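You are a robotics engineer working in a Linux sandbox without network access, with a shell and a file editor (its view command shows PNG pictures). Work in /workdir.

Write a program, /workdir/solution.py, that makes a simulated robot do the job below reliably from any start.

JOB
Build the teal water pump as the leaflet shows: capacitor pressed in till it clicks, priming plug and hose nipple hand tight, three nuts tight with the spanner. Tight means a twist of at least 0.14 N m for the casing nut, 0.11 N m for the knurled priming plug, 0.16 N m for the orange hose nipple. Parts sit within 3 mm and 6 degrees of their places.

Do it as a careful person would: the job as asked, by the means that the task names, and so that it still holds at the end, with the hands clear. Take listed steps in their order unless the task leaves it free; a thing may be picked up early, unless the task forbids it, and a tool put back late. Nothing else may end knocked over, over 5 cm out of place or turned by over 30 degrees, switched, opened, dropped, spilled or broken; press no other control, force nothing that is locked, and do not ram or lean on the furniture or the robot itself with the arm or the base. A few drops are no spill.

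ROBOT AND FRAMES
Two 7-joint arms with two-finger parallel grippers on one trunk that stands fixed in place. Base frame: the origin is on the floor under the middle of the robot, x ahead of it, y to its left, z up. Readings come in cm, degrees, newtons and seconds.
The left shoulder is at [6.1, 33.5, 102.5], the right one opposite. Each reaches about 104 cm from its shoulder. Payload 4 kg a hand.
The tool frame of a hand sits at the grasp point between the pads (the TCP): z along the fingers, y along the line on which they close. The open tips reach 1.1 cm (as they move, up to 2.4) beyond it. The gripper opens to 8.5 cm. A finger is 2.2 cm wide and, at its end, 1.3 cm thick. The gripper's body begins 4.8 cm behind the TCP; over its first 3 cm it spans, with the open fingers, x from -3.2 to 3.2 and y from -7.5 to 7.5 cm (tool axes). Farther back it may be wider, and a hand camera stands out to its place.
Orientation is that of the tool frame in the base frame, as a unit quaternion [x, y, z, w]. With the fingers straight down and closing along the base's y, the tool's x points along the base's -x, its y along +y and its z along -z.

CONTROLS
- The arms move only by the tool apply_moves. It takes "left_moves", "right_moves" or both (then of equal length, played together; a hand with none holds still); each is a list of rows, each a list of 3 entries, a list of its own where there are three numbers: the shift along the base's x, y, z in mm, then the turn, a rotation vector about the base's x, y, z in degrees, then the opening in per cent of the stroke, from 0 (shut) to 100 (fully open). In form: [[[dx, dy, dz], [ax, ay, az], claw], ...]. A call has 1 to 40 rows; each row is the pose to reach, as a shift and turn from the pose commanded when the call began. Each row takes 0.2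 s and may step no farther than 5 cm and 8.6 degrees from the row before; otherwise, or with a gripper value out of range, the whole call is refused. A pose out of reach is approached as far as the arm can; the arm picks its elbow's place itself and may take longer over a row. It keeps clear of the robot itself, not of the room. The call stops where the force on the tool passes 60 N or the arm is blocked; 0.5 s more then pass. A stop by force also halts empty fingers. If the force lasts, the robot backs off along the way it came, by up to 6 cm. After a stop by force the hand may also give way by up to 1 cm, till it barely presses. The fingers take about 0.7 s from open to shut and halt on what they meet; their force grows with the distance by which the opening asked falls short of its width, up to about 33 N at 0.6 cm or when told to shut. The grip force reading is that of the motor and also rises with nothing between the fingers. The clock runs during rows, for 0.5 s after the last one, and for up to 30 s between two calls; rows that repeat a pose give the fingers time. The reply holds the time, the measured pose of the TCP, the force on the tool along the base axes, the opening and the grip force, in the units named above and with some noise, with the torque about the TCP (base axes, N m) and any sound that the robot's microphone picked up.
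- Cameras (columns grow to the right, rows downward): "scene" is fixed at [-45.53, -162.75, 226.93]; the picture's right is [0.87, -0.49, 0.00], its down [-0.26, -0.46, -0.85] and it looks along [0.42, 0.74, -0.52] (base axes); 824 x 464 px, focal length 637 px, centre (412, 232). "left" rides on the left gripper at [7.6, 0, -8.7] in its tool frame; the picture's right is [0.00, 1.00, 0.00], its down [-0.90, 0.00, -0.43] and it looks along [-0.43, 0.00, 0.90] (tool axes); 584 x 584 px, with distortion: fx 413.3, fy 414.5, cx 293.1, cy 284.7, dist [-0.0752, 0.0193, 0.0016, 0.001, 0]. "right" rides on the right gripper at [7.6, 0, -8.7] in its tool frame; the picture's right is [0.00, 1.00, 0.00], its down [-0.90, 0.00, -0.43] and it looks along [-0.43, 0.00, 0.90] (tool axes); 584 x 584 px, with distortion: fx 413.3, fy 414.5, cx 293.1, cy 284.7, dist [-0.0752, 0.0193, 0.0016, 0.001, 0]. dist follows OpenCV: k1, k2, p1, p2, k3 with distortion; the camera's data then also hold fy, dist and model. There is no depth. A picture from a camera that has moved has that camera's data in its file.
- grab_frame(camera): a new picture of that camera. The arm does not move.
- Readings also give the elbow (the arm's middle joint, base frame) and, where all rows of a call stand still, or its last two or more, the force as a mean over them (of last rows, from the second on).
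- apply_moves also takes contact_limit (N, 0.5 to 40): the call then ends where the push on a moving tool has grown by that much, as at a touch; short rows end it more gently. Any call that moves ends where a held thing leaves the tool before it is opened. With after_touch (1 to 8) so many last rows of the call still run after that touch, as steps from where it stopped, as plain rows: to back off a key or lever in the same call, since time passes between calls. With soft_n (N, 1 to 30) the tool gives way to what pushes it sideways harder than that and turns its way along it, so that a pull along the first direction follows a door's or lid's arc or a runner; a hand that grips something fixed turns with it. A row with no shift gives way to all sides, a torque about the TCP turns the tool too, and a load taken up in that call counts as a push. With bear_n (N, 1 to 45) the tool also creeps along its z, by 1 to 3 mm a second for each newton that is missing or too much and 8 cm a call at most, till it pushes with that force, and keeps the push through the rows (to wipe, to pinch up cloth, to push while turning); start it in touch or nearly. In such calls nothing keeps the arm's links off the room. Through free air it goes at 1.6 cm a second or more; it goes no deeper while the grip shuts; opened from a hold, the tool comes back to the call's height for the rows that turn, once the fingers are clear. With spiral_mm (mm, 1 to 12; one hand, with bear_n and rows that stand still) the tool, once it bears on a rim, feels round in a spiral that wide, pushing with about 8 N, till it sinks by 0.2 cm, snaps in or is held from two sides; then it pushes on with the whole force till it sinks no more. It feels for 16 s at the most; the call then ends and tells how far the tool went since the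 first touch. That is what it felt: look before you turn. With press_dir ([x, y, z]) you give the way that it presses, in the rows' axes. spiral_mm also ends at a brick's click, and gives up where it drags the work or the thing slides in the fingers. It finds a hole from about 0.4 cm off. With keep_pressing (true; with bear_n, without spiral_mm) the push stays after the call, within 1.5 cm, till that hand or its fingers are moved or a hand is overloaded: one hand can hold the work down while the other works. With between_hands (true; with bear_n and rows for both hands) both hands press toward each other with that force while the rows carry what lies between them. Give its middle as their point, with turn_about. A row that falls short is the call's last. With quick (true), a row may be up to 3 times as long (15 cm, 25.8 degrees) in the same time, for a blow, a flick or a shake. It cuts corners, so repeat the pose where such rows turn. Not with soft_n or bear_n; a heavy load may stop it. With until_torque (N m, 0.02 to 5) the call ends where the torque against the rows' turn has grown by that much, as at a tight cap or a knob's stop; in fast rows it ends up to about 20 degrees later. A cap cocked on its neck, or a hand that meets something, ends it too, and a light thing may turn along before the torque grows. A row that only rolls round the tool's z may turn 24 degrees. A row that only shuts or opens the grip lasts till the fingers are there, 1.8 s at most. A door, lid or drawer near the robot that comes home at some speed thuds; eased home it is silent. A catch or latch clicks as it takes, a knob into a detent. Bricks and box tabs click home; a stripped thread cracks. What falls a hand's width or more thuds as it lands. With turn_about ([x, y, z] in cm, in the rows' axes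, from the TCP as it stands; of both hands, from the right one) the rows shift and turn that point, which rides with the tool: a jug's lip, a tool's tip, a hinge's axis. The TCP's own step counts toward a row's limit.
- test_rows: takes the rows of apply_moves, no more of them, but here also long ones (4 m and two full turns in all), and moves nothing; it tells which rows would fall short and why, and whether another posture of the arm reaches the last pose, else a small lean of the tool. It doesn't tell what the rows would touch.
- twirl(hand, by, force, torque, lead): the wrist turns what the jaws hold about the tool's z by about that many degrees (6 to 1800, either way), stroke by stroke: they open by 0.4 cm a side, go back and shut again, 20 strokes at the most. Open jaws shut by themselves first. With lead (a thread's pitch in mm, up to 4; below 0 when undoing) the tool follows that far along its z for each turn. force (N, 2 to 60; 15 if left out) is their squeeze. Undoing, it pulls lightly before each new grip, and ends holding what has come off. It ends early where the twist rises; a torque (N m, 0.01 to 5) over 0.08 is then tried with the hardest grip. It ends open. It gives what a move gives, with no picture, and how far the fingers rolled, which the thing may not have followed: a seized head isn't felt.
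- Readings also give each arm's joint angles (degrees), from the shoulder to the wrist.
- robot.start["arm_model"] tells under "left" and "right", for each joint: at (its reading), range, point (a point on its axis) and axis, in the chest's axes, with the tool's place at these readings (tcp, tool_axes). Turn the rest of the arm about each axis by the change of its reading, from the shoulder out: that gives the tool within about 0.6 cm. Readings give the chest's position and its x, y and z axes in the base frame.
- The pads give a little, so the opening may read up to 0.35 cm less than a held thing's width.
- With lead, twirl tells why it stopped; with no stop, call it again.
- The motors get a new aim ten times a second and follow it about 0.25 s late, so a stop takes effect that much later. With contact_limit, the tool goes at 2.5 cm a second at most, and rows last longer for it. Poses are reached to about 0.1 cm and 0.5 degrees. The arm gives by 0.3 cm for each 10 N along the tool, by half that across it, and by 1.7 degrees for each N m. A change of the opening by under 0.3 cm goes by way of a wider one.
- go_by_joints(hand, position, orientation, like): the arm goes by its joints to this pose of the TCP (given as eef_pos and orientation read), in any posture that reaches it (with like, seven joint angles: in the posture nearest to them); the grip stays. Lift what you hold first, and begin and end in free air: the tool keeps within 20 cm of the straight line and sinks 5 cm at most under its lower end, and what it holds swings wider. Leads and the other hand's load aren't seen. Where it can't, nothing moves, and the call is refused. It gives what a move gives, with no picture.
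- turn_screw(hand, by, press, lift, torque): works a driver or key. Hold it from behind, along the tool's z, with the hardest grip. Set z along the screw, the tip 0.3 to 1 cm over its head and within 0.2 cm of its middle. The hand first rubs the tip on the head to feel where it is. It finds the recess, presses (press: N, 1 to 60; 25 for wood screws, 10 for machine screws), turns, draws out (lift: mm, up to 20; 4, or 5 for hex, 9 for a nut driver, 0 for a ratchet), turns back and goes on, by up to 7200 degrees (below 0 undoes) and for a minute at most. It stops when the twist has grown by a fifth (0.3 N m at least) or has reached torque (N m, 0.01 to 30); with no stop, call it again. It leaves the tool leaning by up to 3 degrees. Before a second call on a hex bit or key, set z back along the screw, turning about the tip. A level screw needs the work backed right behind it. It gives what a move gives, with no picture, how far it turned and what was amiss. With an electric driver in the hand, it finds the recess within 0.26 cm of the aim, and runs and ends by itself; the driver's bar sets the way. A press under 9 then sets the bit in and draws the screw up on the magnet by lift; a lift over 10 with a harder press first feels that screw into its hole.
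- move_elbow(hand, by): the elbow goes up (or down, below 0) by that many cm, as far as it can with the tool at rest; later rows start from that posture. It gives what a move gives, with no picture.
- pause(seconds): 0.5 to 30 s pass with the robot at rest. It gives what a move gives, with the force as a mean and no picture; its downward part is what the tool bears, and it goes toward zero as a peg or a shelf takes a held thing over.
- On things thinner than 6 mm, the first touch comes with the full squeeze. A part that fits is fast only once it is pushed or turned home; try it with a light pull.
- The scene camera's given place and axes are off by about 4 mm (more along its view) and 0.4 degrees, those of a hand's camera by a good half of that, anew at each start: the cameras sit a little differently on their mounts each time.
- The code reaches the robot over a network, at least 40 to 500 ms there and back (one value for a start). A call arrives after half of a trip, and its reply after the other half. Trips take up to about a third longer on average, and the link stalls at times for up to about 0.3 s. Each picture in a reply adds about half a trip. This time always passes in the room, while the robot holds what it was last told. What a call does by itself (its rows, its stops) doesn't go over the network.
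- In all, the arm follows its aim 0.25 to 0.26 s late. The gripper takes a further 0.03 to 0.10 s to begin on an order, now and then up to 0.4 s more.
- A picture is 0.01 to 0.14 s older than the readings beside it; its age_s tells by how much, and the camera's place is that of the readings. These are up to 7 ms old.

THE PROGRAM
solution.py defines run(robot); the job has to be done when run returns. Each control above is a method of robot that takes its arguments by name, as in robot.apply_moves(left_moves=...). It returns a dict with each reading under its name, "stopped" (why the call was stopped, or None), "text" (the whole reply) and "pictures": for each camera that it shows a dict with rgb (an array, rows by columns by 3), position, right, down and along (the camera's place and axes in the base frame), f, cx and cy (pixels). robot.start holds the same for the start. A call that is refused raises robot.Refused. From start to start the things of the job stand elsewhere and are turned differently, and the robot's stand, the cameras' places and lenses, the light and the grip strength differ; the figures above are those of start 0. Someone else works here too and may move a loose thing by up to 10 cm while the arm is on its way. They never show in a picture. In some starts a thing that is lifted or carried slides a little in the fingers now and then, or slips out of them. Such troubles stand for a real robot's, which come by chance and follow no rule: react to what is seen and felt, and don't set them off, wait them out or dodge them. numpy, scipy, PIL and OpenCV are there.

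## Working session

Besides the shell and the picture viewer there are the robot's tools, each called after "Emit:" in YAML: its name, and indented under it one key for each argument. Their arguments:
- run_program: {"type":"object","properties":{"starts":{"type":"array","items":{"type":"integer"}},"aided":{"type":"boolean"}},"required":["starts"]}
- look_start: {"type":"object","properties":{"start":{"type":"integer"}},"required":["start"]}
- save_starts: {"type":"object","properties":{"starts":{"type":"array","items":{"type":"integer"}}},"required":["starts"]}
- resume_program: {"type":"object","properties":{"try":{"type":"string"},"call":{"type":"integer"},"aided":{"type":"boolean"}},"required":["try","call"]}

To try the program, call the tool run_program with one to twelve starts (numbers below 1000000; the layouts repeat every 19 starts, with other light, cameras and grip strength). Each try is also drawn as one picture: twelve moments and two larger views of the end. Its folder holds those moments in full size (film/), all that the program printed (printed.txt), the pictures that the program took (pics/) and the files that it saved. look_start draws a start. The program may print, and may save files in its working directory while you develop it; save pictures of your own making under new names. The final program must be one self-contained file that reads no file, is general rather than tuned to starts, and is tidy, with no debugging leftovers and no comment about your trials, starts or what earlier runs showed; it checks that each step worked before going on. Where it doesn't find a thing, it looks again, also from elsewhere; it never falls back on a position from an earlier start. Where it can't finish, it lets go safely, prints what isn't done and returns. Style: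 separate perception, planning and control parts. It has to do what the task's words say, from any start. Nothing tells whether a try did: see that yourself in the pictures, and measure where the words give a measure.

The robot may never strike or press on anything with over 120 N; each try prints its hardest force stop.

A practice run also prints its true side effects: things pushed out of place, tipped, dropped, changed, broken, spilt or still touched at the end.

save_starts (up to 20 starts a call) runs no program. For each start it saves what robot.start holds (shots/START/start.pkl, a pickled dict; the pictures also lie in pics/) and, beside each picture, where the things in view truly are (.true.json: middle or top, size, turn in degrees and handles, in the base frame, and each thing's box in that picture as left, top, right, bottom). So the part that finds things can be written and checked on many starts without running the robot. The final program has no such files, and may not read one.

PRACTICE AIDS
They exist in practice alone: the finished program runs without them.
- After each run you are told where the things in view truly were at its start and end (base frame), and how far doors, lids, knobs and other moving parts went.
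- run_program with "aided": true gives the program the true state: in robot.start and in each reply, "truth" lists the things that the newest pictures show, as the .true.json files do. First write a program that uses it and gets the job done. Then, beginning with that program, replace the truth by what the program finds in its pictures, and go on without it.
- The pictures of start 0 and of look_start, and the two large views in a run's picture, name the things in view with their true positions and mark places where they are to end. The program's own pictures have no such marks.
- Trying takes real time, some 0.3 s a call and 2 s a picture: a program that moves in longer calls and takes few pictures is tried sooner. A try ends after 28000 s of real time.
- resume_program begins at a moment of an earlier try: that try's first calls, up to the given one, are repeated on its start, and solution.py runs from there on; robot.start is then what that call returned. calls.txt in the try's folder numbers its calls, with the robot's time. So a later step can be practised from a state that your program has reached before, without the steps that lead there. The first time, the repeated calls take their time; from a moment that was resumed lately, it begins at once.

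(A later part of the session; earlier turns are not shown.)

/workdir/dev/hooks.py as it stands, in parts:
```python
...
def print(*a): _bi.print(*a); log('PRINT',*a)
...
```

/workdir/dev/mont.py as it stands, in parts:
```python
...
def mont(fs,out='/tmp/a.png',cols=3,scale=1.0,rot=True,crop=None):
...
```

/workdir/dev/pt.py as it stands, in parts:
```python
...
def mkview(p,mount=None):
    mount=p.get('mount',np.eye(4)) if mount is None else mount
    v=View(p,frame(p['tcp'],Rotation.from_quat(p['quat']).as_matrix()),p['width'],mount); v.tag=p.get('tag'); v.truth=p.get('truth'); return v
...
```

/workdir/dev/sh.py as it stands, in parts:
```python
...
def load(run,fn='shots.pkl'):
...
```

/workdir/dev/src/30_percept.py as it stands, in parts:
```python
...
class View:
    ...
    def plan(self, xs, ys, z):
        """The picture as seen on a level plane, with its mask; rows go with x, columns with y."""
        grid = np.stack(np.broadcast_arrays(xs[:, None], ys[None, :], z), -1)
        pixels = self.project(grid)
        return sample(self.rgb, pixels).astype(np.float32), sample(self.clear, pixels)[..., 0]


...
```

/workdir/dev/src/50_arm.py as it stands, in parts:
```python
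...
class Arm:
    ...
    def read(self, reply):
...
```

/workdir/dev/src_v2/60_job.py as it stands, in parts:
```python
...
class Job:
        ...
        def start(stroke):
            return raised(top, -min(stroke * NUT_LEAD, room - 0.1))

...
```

```bash
cd /workdir && sed -n 331,625p dev/src/60_job.py; cat dev/hooks.py; cat dev/build.sh; cat dev/pt.py; cat dev/ed.py
```

```text
        arm.settle(self.holding(above(seat.entry + 0.25)), 0.045, 4)
        arm.heard = ""
        if depth > seat.entry:
            return
        if self.foot_height() > depth + 1.2:
            arm.lower(self.foot_height() - depth - 0.7, 6, 0.2)
        for push in (lambda: arm.lower(self.foot_height() - depth + 0.6, 5, 0.08),
                     lambda: arm.lower(self.foot_height() - depth + 0.6, 10, 0.08), lambda: arm.feel(8)):
            push()
            if self.foot_height() < depth + seat.slack:
                return
        arm.move(self.holding(above(max(seat.entry + 1.0, self.foot_height()))), pace=0.8)
        raise Failed("it stops short of its seat")

    def in_place(self, seat):
        """Looks whether a part sits in its place."""
        view = self.overview()
        spin = 3 if seat.part.period else 0
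        expected = self.pump @ frame(seat.foot)
        if seat.part.period:
            expected = best_yaw([view], seat.part.outline, expected, min(seat.part.period, 60))
        pose, score = refine([view], seat.part.outline, expected, (0.3, 0.3, 0.5, 2, 2, spin), 0.005)
        if (score < seat.part.sure or gap(pose, expected) > 0.3 or pose[2, 3] > expected[2, 3] + 0.4
                or lean_of(pose) > 5):
            return False
        self.things.remove(self.thing(seat.part))
        self.height = max(self.height, seat.foot[2] + seat.part.height)
        self.look = seat.look or self.look
        return True

    def shaft_yaw(self):
        """The turn of the shaft's flat in the housing, seen against the black seal."""
        views = []
        for side in (3.2, -3.2):
            self.arm.travel(view_pose(place(self.pump, [0, side, SHAFT_TOP]), 14.5), self.bench + SHAFT_TOP + 2.5)
            views.append(self.arm.look())
        return wrap(shaft_flat(views, self.pump @ frame(ROTOR_SEAT.foot)) - yaw_of(self.pump))

    def stack(self, seat, station):
        """Puts one part of the stack into its place."""
        arm, part = self.arm, seat.part
        thing = self.thing(part)
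        if thing.pose is None and part is not CAPACITOR and self.in_place(seat):
            return
        self.tow(station)
        if not self.carried:
            self.key = self.shaft_yaw() if part is IMPELLER else 0.0
            self.fetch(thing, seat.grip, self.pump @ upright(seat.foot, self.key), seat.period)
        self.set_on(seat, self.key)
        if part is CAPACITOR:
            self.press_home()
        if 3 < abs(self.key) < 40:
            play = np.copysign(5.0, self.key)
            arm.orbit(self.pump[:3, 3], -self.key - play)
            arm.orbit(self.pump[:3, 3], play)
        self.part_with()
        self.release()
        self.height = max(self.height, seat.foot[2] + part.height)
        self.withdraw()
        if not self.in_place(seat):
            raise Failed("it is not seen in its place")

    def find_flat(self, thing):
        """Looks straight down the impeller's bore for its flat."""
        self.arm.travel(view_pose(thing.pose[:3, 3] + UP * 1.5, 15.5), self.clear())
        self.arm.grip(STROKE)
        view = self.spot(thing)
        thing.pose = with_flat_found(view, thing.pose)

    def press_home(self):
        """Presses the capacitor on until its catch is heard."""
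        for force in (9, 13, 0):
            if "snap" in self.arm.heard or "click" in self.arm.heard:
                return
            if force:
                self.arm.lower(0.8, force, 0.05)
        raise Failed("no click was heard")

    # ---------------------------------------------------------------- nuts

    def stud(self, angle, height=0.0):
        return place(self.pump, polar(STUD_CIRCLE, angle, height))

    def sight_stud(self, view, expected):
        """Corrects the pump's place by the end of one stud."""
        pose, score = refine([view], STUD_END, expected, (0.2, 0.2, 0, 0, 0, 0), 0.02)
        if score > 0.4:
            self.pump = shifted(self.pump, (pose - expected)[:3, 3])

    def nut_on(self, angle):
        """The axis of the nut that is seen on a stud, or None."""
        stud = frame(self.stud(angle, 14.0))
        found = detect([self.overview()], NUT, stud[2, 3], around(stud, 0.6), count=2, rise=0.4)
        return self.stud(angle) if found and found[0][1] > NUT.sure else None

    def fit_nut(self, angle):
        """Sets a nut on a stud and runs it down with the fingers until it just bears."""
        arm, thing = self.arm, self.thing(NUT)
        self.tow(SCREWING_PLACE)
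        centre = self.nut_on(angle) if thing.pose is None else None
        if centre is None:
            if not self.carried:
                self.fetch(thing, NUT_SEATS[angle].grip)
            self.set_on(NUT_SEATS[angle], angle + yaw_of(arm.pose @ thing.held) - yaw_of(arm.pose))
            centre = np.r_[(arm.pose @ thing.held)[:2, 3], self.bench]
            self.strokes = 0
            self.part_with()
        self.run_down(centre, nut_hand(centre, yaw_of(self.pump) + angle))
        self.things.remove(thing)
        self.withdraw()

    def run_down(self, centre, start):
        """Turns a nut down stroke by stroke: fast at first, then feeling for its seat."""
        arm = self.arm
        arm.grip(NUT_LOOSE + 0.3)
        if np.linalg.norm((start - arm.pose)[:3, 3]) > 2.0:
            arm.travel(raised(start, 2.5), self.clear(), [start, turned(start, -NUT_STROKE, centre)])
        if arm.move(start, pace=0.3, contact_limit=6):
            raise Failed("the fingers met something beside the nut")
        arm.grip(NUT_SHUT)
        limit = self.strokes + NUT_STROKES + 20
        while self.strokes < limit:
            if abs(arm.width - 1.35) > 0.3:
                raise Failed("it is not between the fingers")
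            if self.strokes < NUT_STROKES - 10:
                if arm.follow((nut_stroke(start, centre) + nut_regrip(start, centre)) * 4, quick=True):
                    raise Failed("the fingers met something beside the nut")
                self.strokes += 4
            elif self.turn_until_firm(start, centre):
                arm.grip(NUT_LOOSE + 0.3)
                return
            else:
                arm.follow(nut_regrip(start, centre), quick=True)
                self.strokes += 1
        raise Failed("it doesn't take the thread")

    def turn_until_firm(self, start, centre):
        """One stroke on a nut; tells whether it has met resistance, and again right after a fresh grip."""
        arm, done, spin = self.arm, 0.0, 7.6
        while done < NUT_STROKE - 2:
            if not arm.follow(nut_stroke(start, centre, done, 1 + int((NUT_STROKE - done) / spin)), until_torque=0.06):
                break
            before, done = done, -wrap(yaw_of(arm.pose) - yaw_of(start))
            if spin < 7 and done - before < 12:
                return True
            spin = 4.0
            arm.grip(NUT_LOOSE - 0.3)
            arm.grip(NUT_SHUT)
        return False

    def aim_ring(self, angle, first):
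        """Brings the spanner's ring square over a nut, as early in the sweep as the nut's corners allow."""
        arm, thing = self.arm, self.carried
        for count in range(7):
            view = arm.look()
            if count == 0:
                self.check_hold(view)
            sight = sight_ring(view, arm.pose @ thing.held, self.stud(angle, STUD_TOP))
            if sight is None:
                self.find_pump()
                raise Failed("the stud doesn't show through the ring")
            spanner, stud, corner = sight
            thing.held = inverse(view.tool) @ spanner
            self.pump = shifted(self.pump, stud - self.stud(angle, STUD_TOP))
            limit = first + np.copysign(1.5, wrap(yaw_of(spanner) - first + 30))
            askew = wrap(limit - (limit - corner) % 60 - yaw_of(spanner))
            miss = (stud - spanner[:3, 3]) * [1, 1, 0]
            if np.linalg.norm(miss) < 0.05 and abs(askew) < 1.5:
                return
            arm.orbit(spanner[:3, 3], askew)
            arm.step(0.8 * miss, hold=3)

    def ring_on(self, angle, first):
        """Lowers the spanner's ring round a nut, and tries anew if it lands on top."""
        arm = self.arm
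        for _ in range(3):
            self.aim_ring(angle, first)
            free = arm.force[2]
            arm.step(-UP * (self.foot_height() - 14.4), pace=0.2, hold=3)
            while arm.force[2] - free < 1.4:
                if self.foot_height() < NUT_FOOT + 0.2:
                    return
                arm.step(-UP * 0.15, hold=3)
            self.ring_off()
        raise Failed("the ring doesn't go on")

    def ring_off(self):
        self.arm.step(UP * (STUD_TOP + 0.3 - self.foot_height()), pace=0.4, hold=1)

    def pull(self, centre, last):
        """Turns the spanner in small steps; tells how far, and whether the nut holds the twist."""
        arm, total, twist = self.arm, 0.0, 0.0
        while twist < NUT_TWIST and wrap(yaw_of(arm.aim @ self.carried.held) - last) > 0:
            step = 3.0 if twist < 0.09 else 1.5
            arm.orbit(centre, -step, hold=3)
            total, twist = total + step, arm.twist(centre)
            if twist > NUT_TWIST:
                arm.wait()
                twist = (twist + arm.twist(centre)) / 2
        arm.orbit(centre, 1.0 + 8 * max(twist, 0.0))
        return total, twist >= NUT_TWIST

    def tighten(self, angle):
        """Turns a nut with the spanner until it is tight; tells how far it turned."""
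        arm, thing = self.arm, self.thing(SPANNER)
        self.tow(SCREWING_PLACE)
        if self.carried and abs(thing.held[2, 0]) > 0.06:
            self.put_back()
        if not self.carried:
            self.fetch(thing, SPANNER_GRIP)
        first, last = spanner_sweep(arm.kinematics, self.pump, angle)
        hovers = [self.holding(upright(self.stud(angle, STUD_TOP + 0.3), a)) for a in (first - 30, first, last)]
        arm.travel(hovers[0], self.clear(), hovers[1:])
        total = 0.0
        for _ in range(10):
            self.ring_on(angle, first)
            turn_made, tight = self.pull(self.stud(angle), last)
            total += turn_made
            self.ring_off()
            if tight:
                self.withdraw()
                return total
        raise Failed("it doesn't get tight")

    def tighten_all(self):
        """Goes round the nuts until the other two have stayed tight since the last one was drawn down."""
        turns = self.spanner_turns
        while len(turns) < 5 or (max(turns[-2:]) > SPANNER_PLAY and len(turns) < 12):
            turns.append(self.tighten(STUD_ANGLES[len(turns) % 3]))

    def stow_spanner(self):
        if not self.carried and self.thing(SPANNER).pose is None:
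            self.fetch(self.thing(SPANNER), SPANNER_GRIP)
        if self.carried:
            self.put_back()

    # ---------------------------------------------------------------- fittings

    def screw_in(self, seat):
        """Sets a fitting into its port and turns it hand tight."""
        arm, thing = self.arm, self.thing(seat.part)
        self.tow(SCREWING_PLACE)
        if not self.carried:
            self.fetch(thing, seat.grip)
        self.set_on(seat)
        self.part_with()
        self.height = max(self.height, seat.entry + seat.part.height)
        stops = 0
        for _ in range(5):
            arm.call("twirl", hand="left", by=1440, force=15, torque=seat.twist, lead=10 * FITTING_LEAD)
            arm.opening = arm.width
            stops = stops + 1 if "rose to the torque" in arm.reply["text"] else 0
            if stops == 2:
                break
        else:
            raise Failed("it doesn't get tight")
        self.withdraw()
        if not self.in_place(seat):
            raise Failed("it is not seen in its place")

    # ---------------------------------------------------------------- the whole

    def steps(self):
        yield "finding the parts", self.survey
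        for seat in (CAPACITOR_SEAT, ROTOR_SEAT, BEARING_SEAT, SHIELD_SEAT, GASKET_SEAT, SEAL_SEAT, IMPELLER_SEAT):
            yield f"fitting the {seat.part.name}", self.stack, seat, STACKING_PLACE
        yield "fitting the casing", self.stack, CASING_SEAT, SCREWING_PLACE
        for number, angle in enumerate(STUD_ANGLES, 1):
            yield f"running down nut {number}", self.fit_nut, angle
        yield "tightening the nuts", self.tighten_all
        yield "putting the spanner back", self.stow_spanner
        for seat in (PLUG_SEAT, NIPPLE_SEAT):
            yield f"screwing in the {seat.part.name}", self.screw_in, seat

    def park(self):
        """Sets down what is still held and takes the hand well clear."""
        if self.carried:
            self.put_back()
        self.arm.travel(frame(PARKING_PLACE + UP * self.bench, hand_axes(0)), self.clear())


def run(robot):
    job = Job(robot)
    steps = list(job.steps())
    try:
        while steps:
            job.attempt(*steps[0])
            del steps[0]
        print("The pump is built.")
    except Failed:
        print("Not done: " + "; ".join(label for label, *_ in steps))
    try:
        job.attempt("taking the hand away", job.park, tries=3)
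    except Failed:
        print("The hand could not be taken away.")


# ---------------------------------------------------------------- dev hooks
import pickle, time as _time, os as _os, traceback as _tb, sys as _sys, glob as _glob, builtins as _bi, io as _io
DEV = dict(n=0, k=0, t0=_time.time(), truth=None, T=[], job=None, stop=None)
def fmt(p): return f"({p[0,3]:.2f},{p[1,3]:.2f},{p[2,3]:.2f}) y{yaw_of(p):.1f} l{lean_of(p):.1f}"
def rel(t): return f"p{np.round(t[:3,3],2)} r{np.round(turn_between(np.eye(4),t),1)}"
_LOG=open('log.txt','w'); _SH=open('shots.pkl','wb')
def log(*a): _bi.print(*a,file=_LOG,flush=True)
def print(*a): _bi.print(*a); log('PRINT',*a)
say=print
def _tr(t): return f"{t['name'].split()[-1]} {t['centre']} y{t.get('yaw')} t{t.get('tilt')}".replace(', ',',')
class Spy:
    def __init__(s, robot): s.r = robot; s.start = robot.start; s.Refused = robot.Refused; s.seen={}
    def __getattr__(s, name):
        f = getattr(s.r, name)
        def g(**kw):
            try: r = f(**kw)
            except s.Refused as e:
                log('REFUSED',name,str(e)[:300]); raise
            DEV['n'] += 1
            if name == 'grab_frame':
                p = dict(r['pictures'][kw['camera']]); l = DEV['last']; tr=r.get('truth'); tr=tr['things'] if isinstance(tr,dict) else tr
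                p.update(tcp=l['left_eef_pos'], quat=l['left_orientation'], width=l['left_width'], tag=str(DEV['n']), truth=tr, mount=DEV['job'].arm.mount)
                p['png']=cv2.imencode('.jpg',p.pop('rgb'),[1,96])[1]
                pickle.dump(p,_SH); _SH.flush(); DEV['k']+=1
                new=[_tr(t) for t in tr or [] if _tr(t) not in s.seen]; s.seen.update({x:1 for x in new})
                log(f"#{DEV['n']} picture {DEV['k']-1}", 'T '+'; '.join(new) if new else '')
            elif 'left_eef_pos' in r:
                DEV['last'] = r
                extra = ' | '.join(l for l in r['text'].split('\n') if not l.startswith(('t:', 'left_', 'right_', 'chest', 'left joints', 'truth','stops so far','hardest')))
                if name=='pause' and not extra and _sys._getframe(3).f_code.co_name=='look': return r
                R = Rotation.from_quat(r['left_orientation']).as_matrix()
                o = {k: v for k, v in kw.items() if k not in ('left_moves', 'position', 'orientation', 'like', 'hand','seconds')}
                last=kw['left_moves'][-1] if 'left_moves' in kw else None
                cmd=f"[{len(kw['left_moves'])}] {np.round(last[0],1).tolist()} r{np.linalg.norm(last[1]):.1f} c{last[2]:.0f}" if last else ''
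                log(f"#{DEV['n']} {name[:5]} {cmd} {o or ''} t{r['t']} -> {r['left_eef_pos']} y{bearing_of(R[:,0]):.1f} l{np.degrees(np.arccos(np.clip(-R[2,2],-1,1))):.1f} F{r['left_force']}{'M'+str(r['left_mean force']) if 'left_mean force' in r else ''} T{r['left_wrist_torque']} w{r['left_width']} g{r['left_grip_force']} e{r['left_elbow'][1]:.0f} {extra}".replace(', ',','))
            return r
        return g
class _P(pickle.Pickler):
    def persistent_id(s,o): return next(k for k,v in globals().items() if v is o) if isinstance(o,Part) else None
class _U(pickle.Unpickler):
    def persistent_load(s,n): return globals()[n] if n.isupper() else next(v for v in globals().values() if isinstance(v,Part) and v.name==n)
    def find_class(s,m,n): return globals()[n] if n in ('Thing','Kinematics','Grip') else super().find_class(m,n)
def _plain(t): return None if t is None else dict(t.__dict__)
def checkpoint(job, index):
    a=job.arm; d={k:v for k,v in job.__dict__.items() if k not in ('arm','things','carried')}
    st=dict(job=d, things=[_plain(t) for t in job.things], carried=next((i for i,t in enumerate(job.things) if t is job.carried),None),
            arm={k:v for k,v in a.__dict__.items() if k not in ('robot','kinematics','reply','heard')}, kin=a.kinematics.__dict__, n=DEV['n'], index=index, t=DEV['last']['t'])
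    _os.makedirs('ck',exist_ok=True); _P(open(f"ck/{DEV['n']:04d}.pkl",'wb')).dump(st)
def restore(robot):
    r=robot.start
    if 'left_eef_pos' not in r: r=robot.pause(seconds=0.5); DEV['n']+=1
    DEV['last']=r; best=[]
    for fn in _glob.glob('/workdir/runs/*/ck/*.pkl'):
        try: st=_U(open(fn,'rb')).load()
        except Exception: continue
        best.append((np.linalg.norm(st['arm']['pose'][:3,3]-r['left_eef_pos'])+np.abs(st['arm']['angles']-r['left_joint angles']).max()/2+abs(st['t']-r['t'])/20,fn,st))
    d,fn,st=min(best,key=lambda b:b[0]); log('RESTORED',fn,round(d,2)); DEV['n']+=st['n']
    arm = Arm.__new__(Arm); arm.robot = robot; arm.kinematics = Kinematics.__new__(Kinematics); arm.kinematics.__dict__.update(st['kin'])
    arm.__dict__.update(st['arm']); arm.heard=''; arm.read(r)
    robot.start=dict(r,arm_model=dict(left=dict(at=[0]*7,range=[[0,1]]*7,point=np.ones((7,3)),axis=np.ones((7,3)),tcp=[0,0,0],tool_axes=np.eye(3))))
    job=_Job(robot); job.arm=arm; job.__dict__.update(st['job'])
    job.things=[Thing(**t) for t in st['things']]; job.carried=None if st['carried'] is None else job.things[st['carried']]
    return job, st['index']
def _logged(name, show):
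    f=globals()[name]
    def g(*a,**k):
        r=f(*a,**k); c=_sys._getframe(1)
        if 'self' in c.f_locals or c.f_code.co_name in ('sight_ring','<listcomp>'):
            try: log('   ',c.f_code.co_name,name,show(r,*a))
            except Exception as e: log('logfail',e)
        return r
    globals()[name]=g
_logged('refine',lambda r,v,o,p,*a:f"{fmt(r[0])} d{np.round((r[0]-p)[:3,3],2)} dy{wrap(yaw_of(r[0])-yaw_of(p)):.1f} s{r[1]:.2f}")
_logged('detect',lambda r,v,part,*a:part.name+' '+' | '.join(f"{fmt(p)} s{s:.2f}" for p,s in r[:2]))
_logged('in_hand',lambda r,v,part,h,*a:f"{part.name} {fmt(v.tool@r[0])} change {rel(inverse(h)@r[0])} s{r[1]:.2f}")
_logged('sight_ring',lambda r,*a:r and f"corner {r[2]:.1f} askew {wrap(r[2]-yaw_of(r[0]),60):.1f} miss {np.round(r[1]-r[0][:3,3],2)}")
_logged('with_flat_found',lambda r,*a:fmt(r))
_logged('choose_grasp',lambda r,*a:r)
_logged('spanner_sweep',lambda r,*a:np.round(r,1))
_logged('calibrate',lambda r,*a:rel(r))
def _method(cls,name,show):
    f=getattr(cls,name)
    def g(s,*a,**k):
        r=f(s,*a,**k); log('   ',name,show(r)); return r
    setattr(cls,name,g)
_method(Job,'foot_height',lambda r:f"{r:.2f}")
_method(Job,'shaft_yaw',lambda r:f"{r:.1f}")
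_method(Job,'tighten',lambda r:f"TURNED {r:.1f} call {DEV['n']} real {_time.time()-DEV['t0']:.0f}")
_method(Job,'pull',lambda r:r)
_method(Job,'run_down',lambda r:f"STROKES {DEV['job'].strokes}")
_method(Arm,'twist',lambda r:f"{r:.3f}")
_Job=Job
class _Stop(BaseException): pass
def _make(robot):
    if robot.start.get('t',1)<0.01: job,index=_Job(robot),0
    else: job,index=restore(robot)
    DEV['job']=job; steps=list(job.steps()); job.steps=lambda: steps[index:]
    attempt=job.attempt; labels=[s[0] for s in steps]
    def wrapped(label,*a,**k):
        if label in labels:
            i=labels.index(label); hide=[job.__dict__.pop(n) for n in ('steps','attempt')]
            checkpoint(job,i); job.steps,job.attempt=hide
            log(f"STEP {i} {label} call {DEV['n']} t{DEV['last']['t']} real {_time.time()-DEV['t0']:.0f} cpu {_time.process_time():.0f}")
            if DEV['stop'] is not None and i>=DEV['stop']: raise _Stop()
        return attempt(label,*a,**k)
    job.attempt=wrapped
    return job
_run=run
def run(robot):
    global Job
    spy = Spy(robot); DEV['last'] = robot.start; Job=_make
    try: (DEV.get('body') or _run)(spy)
    except _Stop: pass
    except Exception: say(_tb.format_exc())
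    finally: import resource; say('rss',resource.getrusage(0).ru_maxrss>>10,'real', round(_time.time()-DEV['t0']), 'calls', DEV['n'], 't', DEV['last']['t'], 'cpu', round(_time.process_time()))
#!/bin/bash
# build.sh final | build.sh [extra.py]
cd /workdir
if [ "$1" = final ]; then cat dev/src/*.py > solution.py; else cat dev/src/*.py dev/hooks.py $1 > solution.py; fi
python3 -m py_compile solution.py
# load the program's modules for offline use
import glob,sys,pickle,time
sys.path.insert(0,'/workdir/dev')
from mont import mont
from sh import load
exec(''.join(open(f).read() for f in sorted(glob.glob('/workdir/dev/src/*.py'))))
def mkview(p,mount=None):
    mount=p.get('mount',np.eye(4)) if mount is None else mount
    v=View(p,frame(p['tcp'],Rotation.from_quat(p['quat']).as_matrix()),p['width'],mount); v.tag=p.get('tag'); v.truth=p.get('truth'); return v
def overlay(v,items,scale=2,crop=None,mask=False):
    im=cv2.cvtColor(v.rgb,cv2.COLOR_RGB2BGR).copy()
    if mask: im[cv2.morphologyEx(v.clear,cv2.MORPH_GRADIENT,np.ones((2,2)))>0]=(255,0,255)
    im=cv2.resize(im,None,fx=scale,fy=scale,interpolation=cv2.INTER_CUBIC); allp=[]
    for o,pose in items:
        P,_=o.seen_from(place(inverse(pose),v.eye)); uv=(v.project(place(pose,P))+.5)*scale-.5; allp.append(uv)
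        for u in uv: cv2.circle(im,tuple(np.round(u*4).astype(int)),4,(0,255,0),-1,cv2.LINE_AA,2)
    if crop:
        c=(np.vstack(allp).min(0)+np.vstack(allp).max(0))/2; im=cv2.getRectSubPix(im,(crop,crop),(float(int(c[0])),float(int(c[1]))))
    return im
def fmt(p): return f"({p[0,3]:.2f},{p[1,3]:.2f},{p[2,3]:.2f}) yaw {yaw_of(p):.1f} lean {lean_of(p):.1f}"
NAMES={'teal pump housing':HOUSING,'pump rotor':ROTOR,'pump bearing':BEARING,'end shield':SHIELD,'red gasket':GASKET,'shaft seal':SEAL,'brass impeller':IMPELLER,'teal pump casing':CASING,'pump capacitor':CAPACITOR,'casing nut':NUT,'knurled priming plug':PLUG,'orange hose nipple':NIPPLE,'spanner':SPANNER}
OFF={'teal pump housing':(1.5,0),'end shield':(-0.95,0),'teal pump casing':(-0.8,0.95)}
def true_poses(v):
    out=[]
    for t in v.truth or []:
        p=NAMES.get(t['name'])
        if p is None or t.get('tilt',0)>4: continue
        yaw=t.get('yaw',-90)+90; c=np.array(t['centre'],float); o=OFF.get(t['name'],(0,0))
        if p is SPANNER: yaw-=90; o=(-7.65,0)
        out.append((p,upright(c+turn(UP,yaw)@[*o,0]-UP*(t['centre'][2]-t['foot_top_z'][0]),yaw)))
    return out
H='dev/src/10_head.py'; M='dev/src/20_parts.py'; V='dev/src/30_percept.py'; P='dev/src/40_plan.py'; A='dev/src/50_arm.py'; J='dev/src/60_job.py'
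def sub(fn,a,b,n=1):
    s=open(fn).read(); assert s.count(a)>=1,(fn,a)
    if n: assert s.count(a)==n,(fn,a,s.count(a))
    open(fn,'w').write(s.replace(a,b))
def block(fn,start,end,new):
    """replace from the line holding start up to (not including) end"""
    s=open(fn).read(); assert s.count(start)==1,(start,s.count(start)); i=s.index(start); j=s.index(end,i+len(start)) if end else len(s)
    open(fn,'w').write(s[:i]+new+s[j:])
```

```bash
cd /workdir && cp -r dev/src dev/src_v3 && : > dev/e.py && cat dev/sh.py dev/mont.py dev/lg.sh && cat dev/mock.py | head -70 && nproc && free -g | head -2 && ls runs | tail -14 && grep -n "twirl" runs/027_start7/log.txt | cut -c1-700 | head -3
```

```text
import pickle,sys,cv2,numpy as np,glob
sys.path.insert(0,'/workdir/dev')
from mont import mont
def load(run,fn='shots.pkl'):
    f=open(sorted(glob.glob(f'/workdir/runs/{run}') or glob.glob(f'/workdir/runs/{run}_*'))[0]+'/'+fn,'rb'); S=[]
    while True:
        try: o=pickle.load(f)
        except Exception: break
        S+= o if isinstance(o,list) else [o]
    for p in S:
        if 'png' in p: p['rgb']=cv2.imdecode(p['png'],1)
    return S
if __name__=='__main__':
    S=load(sys.argv[1]); cols=int(sys.argv[2]); sc=float(sys.argv[3])
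    idx=[int(i) for i in sys.argv[4].split(',')] if len(sys.argv)>4 else range(len(S))
    crop=[int(i) for i in sys.argv[5].split(',')] if len(sys.argv)>5 else None
    ims=[]
    for i in idx:
        im=cv2.cvtColor(S[i]['rgb'],cv2.COLOR_RGB2BGR).copy()
        if crop: im=im[crop[1]:crop[3],crop[0]:crop[2]].copy()
        cv2.putText(im,f"{i} {S[i]['tag']}",(3,14),0,0.5,(0,255,255),1); ims.append(im)
    mont(ims,cols=cols,scale=sc,rot=False)
import cv2,sys,glob,numpy as np
# usage: mont.py out cols scale files...
def mont(fs,out='/tmp/a.png',cols=3,scale=1.0,rot=True,crop=None):
    ims=[]
    for f in fs:
        im=cv2.imread(f) if isinstance(f,str) else f
        if crop: im=im[crop[1]:crop[3],crop[0]:crop[2]]
        if rot and not (isinstance(f,str) and 'scene' in f): im=cv2.rotate(im,cv2.ROTATE_180)
        im=cv2.resize(im,None,fx=scale,fy=scale,interpolation=cv2.INTER_CUBIC if scale>1 else cv2.INTER_AREA)
        if isinstance(f,str): cv2.putText(im,f.split('/')[-1][:-4],(3,14),0,0.5,(0,255,255),1)
        ims.append(im)
    h=max(i.shape[0] for i in ims); w=max(i.shape[1] for i in ims)
    cols=min(cols,len(ims)); rows=(len(ims)+cols-1)//cols
    M=np.zeros((rows*h,cols*w,3),np.uint8)
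    for k,i in enumerate(ims): M[(k//cols)*h:(k//cols)*h+i.shape[0],(k%cols)*w:(k%cols)*w+i.shape[1]]=i
    cv2.imwrite(out,M)
if __name__=='__main__':
    mont(sys.argv[3:],cols=int(sys.argv[1]),scale=float(sys.argv[2]))
#!/bin/bash
# lg.sh RUN[_startK] [from] [to] [width]
d=$(ls -d /workdir/runs/$(printf '%s' "$1")* | head -1); echo $d
sed -n "/${2:-.}/,/${3:-NEVER}/p" $d/log.txt | sed 's/stopped in row/row/g; s/(left hand)//g; s/the commanded pose is now the measured one/CMD=MEAS/g; s/contact_limit/cl/; s/the commanded pose now lies on the row.s line/CMD=LINE/' | cut -c1-${4:-260}
# kinematic mock: checks code paths, reach and elbow on all layouts.  python3 dev/mock.py 0 1 2
import sys,json,pickle,glob,types
exec(open('/workdir/dev/pt.py').read())
def stack_locals(name):
    f=sys._getframe()
    while f:
        if f.f_code.co_name==name: return f.f_locals
        f=f.f_back
class Mock:
    class Refused(Exception): pass
    def __init__(s,k):
        s.start=pickle.load(open(f'/workdir/shots/{k}/start.pkl','rb')); st=s.start
        s.kin=Kinematics(st['arm_model']['left'],np.array(st['chest position']))
        s.q=np.array(st['left_joint angles']); s.pose=frame(st['left_eef_pos'],Rotation.from_quat(st['left_orientation']).as_matrix()); s.w=8.5; s.n=0; s.rows=0; s.elbow=0; s.stretch=(0,''); s.tw=0; s.wrist=(0,'')
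        seen={}
        for fn in glob.glob(f'/workdir/shots/{k}/pics/*.true.json'):
            for t in json.load(open(fn))['things']: seen[(t['name'],tuple(t['centre']))]=t
        s.world=true_poses(types.SimpleNamespace(truth=list(seen.values())))
        have=[q for q,p in s.world]
        for q,p in ((SPANNER,upright((52,15.7,75.3),-85)),(CAPACITOR,upright((69,4,75.8))),(NIPPLE,upright((70,11,74.9))),(PLUG,upright((70,17,75))),(CASING,upright((82,14,74))),(ROTOR,upright((80,56,75.6)))):
            if q not in have: s.world.append((q,p))
        s.world+=[(NUT,upright((62,y,75.2))) for y in (10,14.5,19)[:3-have.count(NUT)]]
    def reply(s,stopped=None,text=''):
        s.n+=1
        return {'left_eef_pos':s.pose[:3,3].copy(),'left_orientation':Rotation.from_matrix(s.pose[:3,:3]).as_quat(),'left_width':s.w,'left_joint angles':s.q,'left_force':[0,0,0],'left_wrist_torque':[0,0,s.tw],'stopped':stopped,'text':text+' snap'}
    def goto(s,p):
        for _ in range(4): s.q=s.q+s.kin.correction(s.q,p,1)[0]
        s.pose=p; pts=s.kin.forward(s.q)[1]; s.elbow=max(s.elbow,pts[3,1]); s.wrist=max(s.wrist,(round(pts[5,1],1),LABEL[0]) if s.n>26 else (0,'')); s.stretch=max(s.stretch,(round(s.kin.stretch(p),1),LABEL[0]))
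        if pts[5,1]>54.5 and "-v" in sys.argv: print(LABEL[0],[f.function for f in __import__("inspect").stack()[3:8]],fmt(p),np.round(pts[5],1))
        if (s.q<s.kin.range[:,0]).any() or (s.q>s.kin.range[:,1]).any(): print('JOINT LIMIT',LABEL[0],np.round(s.q))
    def go_by_joints(s,hand,position,orientation,like=None):
        if hand=='left': s.q=np.array(like); s.goto(frame(position,Rotation.from_quat(orientation).as_matrix()))
        return s.reply()
    def pause(s,seconds): return s.reply()
    def grab_frame(s,camera): return {'pictures':{'left':None}}
    def twirl(s,**k): return s.reply('the twist rose to the torque','rose to the torque')
    def apply_moves(s,left_moves,**k):
        assert 1<=len(left_moves)<=40,len(left_moves); base=s.pose; prev=base; g=3 if k.get('quick') else 1; s.rows+=len(left_moves)
        so=stack_locals('set_on'); job=JOB[0]
        for d,r,c in left_moves:
            p=frame(base[:3,3]+np.array(d)/10,Rotation.from_rotvec(r,degrees=True).as_matrix()@base[:3,:3])
            assert np.linalg.norm((p-prev)[:3,3])<=5*g and np.linalg.norm(turn_between(prev,p))<=8.6*g,(LABEL,np.linalg.norm(turn_between(prev,p)))
            if so and 'depth' in so and 'contact_limit' in k and (p@job.carried.held)[2,3]-74<so['depth']: return s.reply("force changed; row's line")
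            prev=p; s.goto(p); w=c*0.085; f=stack_locals('fetch')
            floor=job.arm.load or (1.3 if stack_locals('run_down') else 3.68 if stack_locals('tow') and not stack_locals('put_back') else f['grip'].width if f else 0)
            s.w=max(w,floor)
        if k.get('until_torque') and job.strokes>=35: s.goto(base); return s.reply('torque')
        pl=stack_locals('pull'); s.tw=0
        if pl and (pl['total']>20 or len(job.spanner_turns)>2): s.tw=0.3
        return s.reply()
class View:
    def __init__(s,p,tool,w,m): s.tool=tool
    def correct(s,m): pass
def calibrate(v): return np.eye(4)
def detect(views,part,foot,area,taken=(),**k):
    job=JOB[0]
    if part.name in('pump','housing') and job.pump is not None: return [(job.pump,0.8)]
    return [(p,0.8) for q,p in job.arm.robot.world if q is part and area[0]<p[0,3]<area[1] and area[2]<p[1,3]<area[3] and all(gap(p,o)>r for o,r in taken)]
def refine(v,o,p,*a): return p,0.8
def in_hand(v,part,h): return h,0.8
def past(v,*a): return v
def best_yaw(v,o,p,*a): return p
def with_flat_found(v,p): return p
def shaft_flat(v,p): return 9.0
def sight_ring(v,sp,stud):
    job=JOB[0]; key=(len(job.spanner_turns),)
    if key not in CORNER: CORNER[key]=np.random.uniform(0,60)
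    return sp,stud,CORNER[key]
JOB=[None]; LABEL=['']; CORNER={}
_Job=Job
2
               total        used        free      shared  buff/cache   available
Mem:               3           0           3           0           0           3
027_start6
027_start7
027_start8
028_start0
028_start12
028_start13
028_start15
028_start16
028_start17
028_start2
028_start3
028_start5
028_start7
028_start9
1183:#846 twirl  {'by': 1440,'force': 15,'torque': 0.17,'lead': 1.7000000000000002} t1747.2 -> [67.1,30.94,95.04] y8.8 l0.9 F[-1.0,0.4,-0.7]M[-0.08,-0.1,0.12] T[0.01,0.02,-0.02] w0.0 g28.0 e30 heard: thud | fingers rolled: 170.0 | strokes: 2 | stopped: the grip shut on nothing
1184:#847 twirl  {'by': 1440,'force': 15,'torque': 0.17,'lead': 1.7000000000000002} t1749.3 -> [67.1,30.94,95.04] y8.8 l0.9 F[-0.5,-0.3,-0.4]M[-0.04,0.03,0.09] T[-0.01,0.0,0.01] w0.0 g27.6 e30 fingers rolled: 0.0 | strokes: 0 | stopped: the jaws are shut,and hold nothing
1185:#848 twirl  {'by': 1440,'force': 15,'torque': 0.17,'lead': 1.7000000000000002} t1751.5 -> [67.1,30.94,95.04] y8.8 l0.9 F[-0.6,0.2,0.1]M[-0.02,0.13,0.02] T[-0.03,-0.01,0.05] w0.0 g27.3 e30 fingers rolled: 0.0 | strokes: 0 | stopped: the jaws are shut,and hold nothing
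```

```bash
cd /workdir && n=$(grep -n "twirl" runs/027_start7/log.txt | head -1 | cut -d: -f1) && sed -n "$((n-12)),$((n-1))p" runs/027_start7/log.txt | cut -c1-260; echo; n=$(grep -n "twirl" runs/027_start8/log.txt | head -1 | cut -d: -f1) && sed -n "$((n-5)),$((n+2))p" runs/027_start8/log.txt | cut -c1-600
```

```text
#839 picture 108 T plug [60.1,35.5,101.5] y-81.0 t26
    find_pump detect pump (70.17,35.50,74.11) y52.6 l0.0 s0.44 | (66.61,31.11,74.11) y-8.0 l0.0 s0.07
    find_pump refine (70.17,35.50,74.11) y-67.4 l0.0 d[-0.  0.  0.] dy-0.1 s0.53
#840 go_by   t1719.2 -> [66.79,31.09,97.65] y-1.1 l0.8 F[1.0,0.2,-0.1] T[-0.01,0.0,-0.02] w2.14 g34.0 e31 
#842 picture 109 T plug [66.8,31.1,95.2] y-81.0 t1
    check_hold in_hand priming plug (66.76,31.02,94.10) y-0.8 l0.6 change p[-0.03 -0.03 -0.04] r[-0.1 -0.5 -0. ] s0.54
#843 apply [1] [0.6,0.2,-14.6] r0.5 c0  t1721.8 -> [66.88,31.11,96.22] y-1.1 l0.7 F[0.6,0.4,-0.4] T[-0.02,0.0,-0.01] w2.14 g33.9 e30 
#844 apply [4] [0.0,0.0,-7.5] r0.0 c0  t1723.3 -> [66.84,31.12,95.45] y-1.0 l0.7 F[1.0,-0.2,-0.4]M[0.08,0.17,-0.57] T[0.0,0.0,-0.03] w2.14 g33.5 e30 
    foot_height 17.76
    foot_height 17.76
#845 apply [14] [-0.0,-0.0,-10.6] r0.0 c0 {'contact_limit': 5} t1725.9 -> [66.79,31.14,94.83] y-1.1 l0.4 F[0.2,0.6,-3.4] T[-0.13,0.01,-0.04] w2.14 g34.1 e31 stopped in row 10 (left hand): the force on the tool changed by as much as was asked; the commanded pos
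    foot_height 17.14

#937 apply [4] [-0.1,0.3,-0.4] r0.0 c0  t1978.5 -> [67.45,31.01,95.22] y-0.9 l0.2 F[0.9,-0.8,-0.5]M[0.03,0.03,-0.42] T[-0.01,-0.05,-0.06] w2.11 g37.4 e30 
    foot_height 17.77
    foot_height 17.77
#938 apply [14] [-0.0,-0.0,-10.7] r0.0 c0 {'contact_limit': 5} t1981.5 -> [67.49,31.03,94.77] y-0.9 l0.3 F[-0.2,0.1,0.3] T[0.03,0.02,0.02] w2.11 g37.7 e30 stopped in row 11 (left hand): the force on the tool changed by as much as was asked; the commanded pose now lies on the row's line,as far along as the tool got
    foot_height 17.32
#939 twirl  {'by': 1440,'force': 15,'torque': 0.17,'lead': 1.7000000000000002} t2042.1 -> [67.57,31.04,94.41] y-170.9 l0.2 F[-0.1,-0.4,-0.2]M[-0.26,-0.23,0.09] T[0.02,-0.01,0.03] w3.2 g0.0 e39 fingers rolled: 890.0 | strokes: 6
#940 twirl  {'by': 1440,'force': 15,'torque': 0.17,'lead': 1.7000000000000002} t2076.7 -> [67.57,31.02,94.43] y-3.9 l0.2 F[-0.5,-0.2,-1.5]M[0.09,-0.02,-0.12] T[0.0,0.0,-0.01] w3.2 g0.2 e32 fingers rolled: 193.0 | strokes: 4 | stopped: the twist at the wrist rose to the torque asked for
#941 twirl  {'by': 1440,'force': 15,'torque': 0.17,'lead': 1.7000000000000002} t2087.9 -> [67.58,31.03,94.44] y-8.5 l0.2 F[-0.2,0.1,0.4]M[0.15,0.04,0.03] T[0.01,0.04,0.01] w3.2 g0.2 e32 fingers rolled: 2.0 | strokes: 2 | stopped: the twist at the wrist rose to the torque asked for
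```

```bash
cd /workdir && cat > /tmp/t.py <<'E'
exec(open('/workdir/dev/pt.py').read())
ims=[]
for k in (0,12,13):
    S=load(f'028_start{k}'); m=S[-1]['mount']
    for idx in (S[:4],S[-4:]):
        V=[mkview(p,m) for p in idx]
        xs,ys=np.arange(34,98,0.16),np.arange(-12,68,0.16)
        best=np.zeros((len(xs),len(ys))); out=np.zeros((len(xs),len(ys),3))
        for v in V:
            im,c=v.plan(xs,ys,74.0)
            w=c/(1+np.hypot(xs[:,None]-v.eye[0],ys[None]-v.eye[1])); sel=(w>best)&(c>0.99); out[sel]=im[sel]; best[sel]=w[sel]
        o=cv2.cvtColor(out[::-1,::-1].astype(np.uint8),cv2.COLOR_RGB2BGR).copy()
        for x in range(40,100,10): cv2.putText(o,str(x),(2,int((98-x)/0.16)),0,0.4,(0,255,255),1)
        for y in range(-10,70,10): cv2.putText(o,str(y),(int((68-y)/0.16),396),0,0.4,(0,255,255),1)
        ims.append(o)
mont([ims[i] for i in (0,2,4,1,3,5)],cols=3,rot=False)
E
python3 /tmp/t.py
```

```text
(no output)
```

View /tmp/a.png

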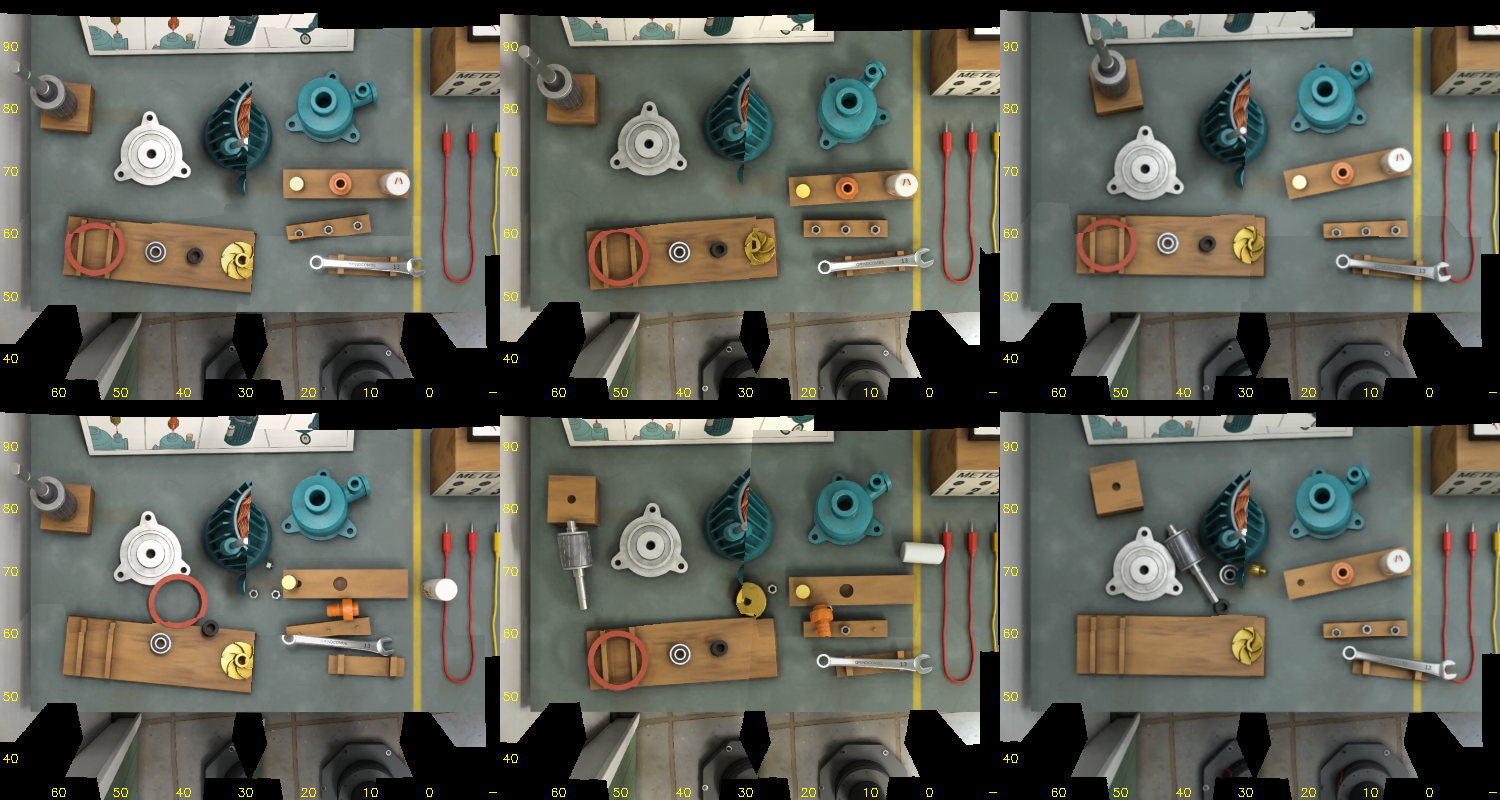

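```bash
cd /workdir && grep -h "DROP" runs/028_start12/log.txt | cut -c1-220 | head -14; python3 - <<'E'
exec(open('/workdir/dev/pt.py').read())
S=load('028_start12')
for t in S[-3]['truth'][:4]: print(t)
for t in S[86]['truth']:
    if 'rotor' in t['name']: print(t)
st=pickle.load(open('/workdir/shots/0/start.pkl','rb')); print(st['arm_model']['left']['range'])
for i in (11,12,13,14): print(i,S[i]['tcp'],np.round(mkview(S[i]).eye,1))
E
```

```text
DROP capacitor transit 2 home [68.3  5.2 75.8] now [75.8, 5.9, 75.5] yaw -168.0 tilt 90 z [73.4, 77.6] pic 11
DROP bearing rise 4 home [57.4 39.3 75. ] now [57.0, 39.3, 75.5] yaw -81.0 tilt 0 z [75.0, 76.0] pic 17
DROP shield rise 3 home [74.5 44.1 74. ] now [75.3, 43.8, 75.3] yaw -93.0 tilt 0 z [74.0, 76.6] pic 22
DROP gasket rise 3 home [56.7 48.5 76. ] now [56.1, 48.6, 76.1] yaw -86.0 tilt 0 z [76.0, 76.2] pic 28
DROP seal rise 5 home [57.8 33.3 75. ] now [57.9, 33.3, 75.7] yaw -80.0 tilt 0 z [75.0, 76.4] pic 33
DROP impeller transit 5 home [58.2 26.3 75. ] now [65.8, 27.8, 74.7] yaw -29.0 tilt 180 z [74.0, 75.5] pic 39
DROP nut transit 4 home [61.5 17.2 75.2] now [67.7, 24.1, 74.3] yaw -86.0 tilt 0 z [74.0, 74.6] pic 45
DROP nut rise 2 home [61.5 12.7 75.2] now [61.5, 12.7, 75.5] yaw -89.0 tilt 0 z [75.2, 75.8] pic 51
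DROP nut transit 2 home [61.5  8.2 75.2] now [64.5, 15.4, 74.3] yaw -69.0 tilt 180 z [74.0, 74.6] pic 57
DROP plug rise 4 home [67.4 19.  75. ] now [67.4, 19.0, 76.1] yaw -77.0 tilt 0 z [75.0, 77.2] pic 63
DROP nipple rise 1 home [67.8 12.6 74.9] now [63.1, 16.1, 76.8] yaw -15.0 tilt 66 z [74.0, 79.6] pic 69
DROP casing rise 4 home [79.5 12.4 74. ] now [80.3, 12.4, 77.1] yaw -83.0 tilt 0 z [74.0, 80.2] pic 75
DROP spanner rise 4 home [54.9 15.8 75.3] now [55.6, 8.4, 75.8] yaw -92.0 tilt 2 z [75.3, 76.3] pic 81
DROP rotor rise 0 home [81.4 55.6 75.6] now [71.2, 54.8, 76.1] yaw -83.0 tilt 100 z [72.4, 79.7] pic 86
{'name': 'teal pump housing', 'centre': [76.1, 29.7, 81.4], 'size': [11.6, 16.0, 14.9], 'yaw': -90.0, 'tilt': 0, 'foot_top_z': [74.0, 88.9]}
{'name': 'pump rotor', 'centre': [71.2, 54.8, 76.1], 'size': [4.4, 4.4, 13.4], 'yaw': -83.0, 'tilt': 100, 'foot_top_z': [72.4, 79.7]}
{'name': 'pump bearing', 'centre': [57.0, 39.2, 75.5], 'size': [3.2, 3.2, 1.0], 'yaw': -81.0, 'tilt': 0, 'foot_top_z': [75.0, 76.0]}
{'name': 'end shield', 'centre': [75.3, 43.8, 75.3], 'size': [11.8, 11.4, 2.6], 'yaw': -93.0, 'tilt': 0, 'foot_top_z': [74.0, 76.6]}
{'name': 'pump rotor', 'centre': [71.2, 54.8, 76.1], 'size': [4.4, 4.4, 13.4], 'yaw': -83.0, 'tilt': 100, 'foot_top_z': [72.4, 79.7]}
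{'name': 'rotor rest', 'centre': [81.1, 55.6, 75.3], 'size': [7.0, 7.0, 2.6], 'yaw': -92.0, 'tilt': 0, 'foot_top_z': [74.0, 76.6]}
[[-175.0, 175.0], [-126.0, 126.0], [-175.0, 175.0], [2.0, 145.0], [-175.0, 175.0], [-117.0, 117.0], [-175.0, 175.0]]
11 [72.65, 5.9, 91.42] [ 75.5   6.  102.1]
12 [71.78, 11.21, 91.21] [76.3 16.7 99.7]
13 [66.5, 11.2, 91.42] [ 64.9  12.2 102.3]
14 [57.33, 39.34, 81.88] [64.5 39.4 90.3]
```

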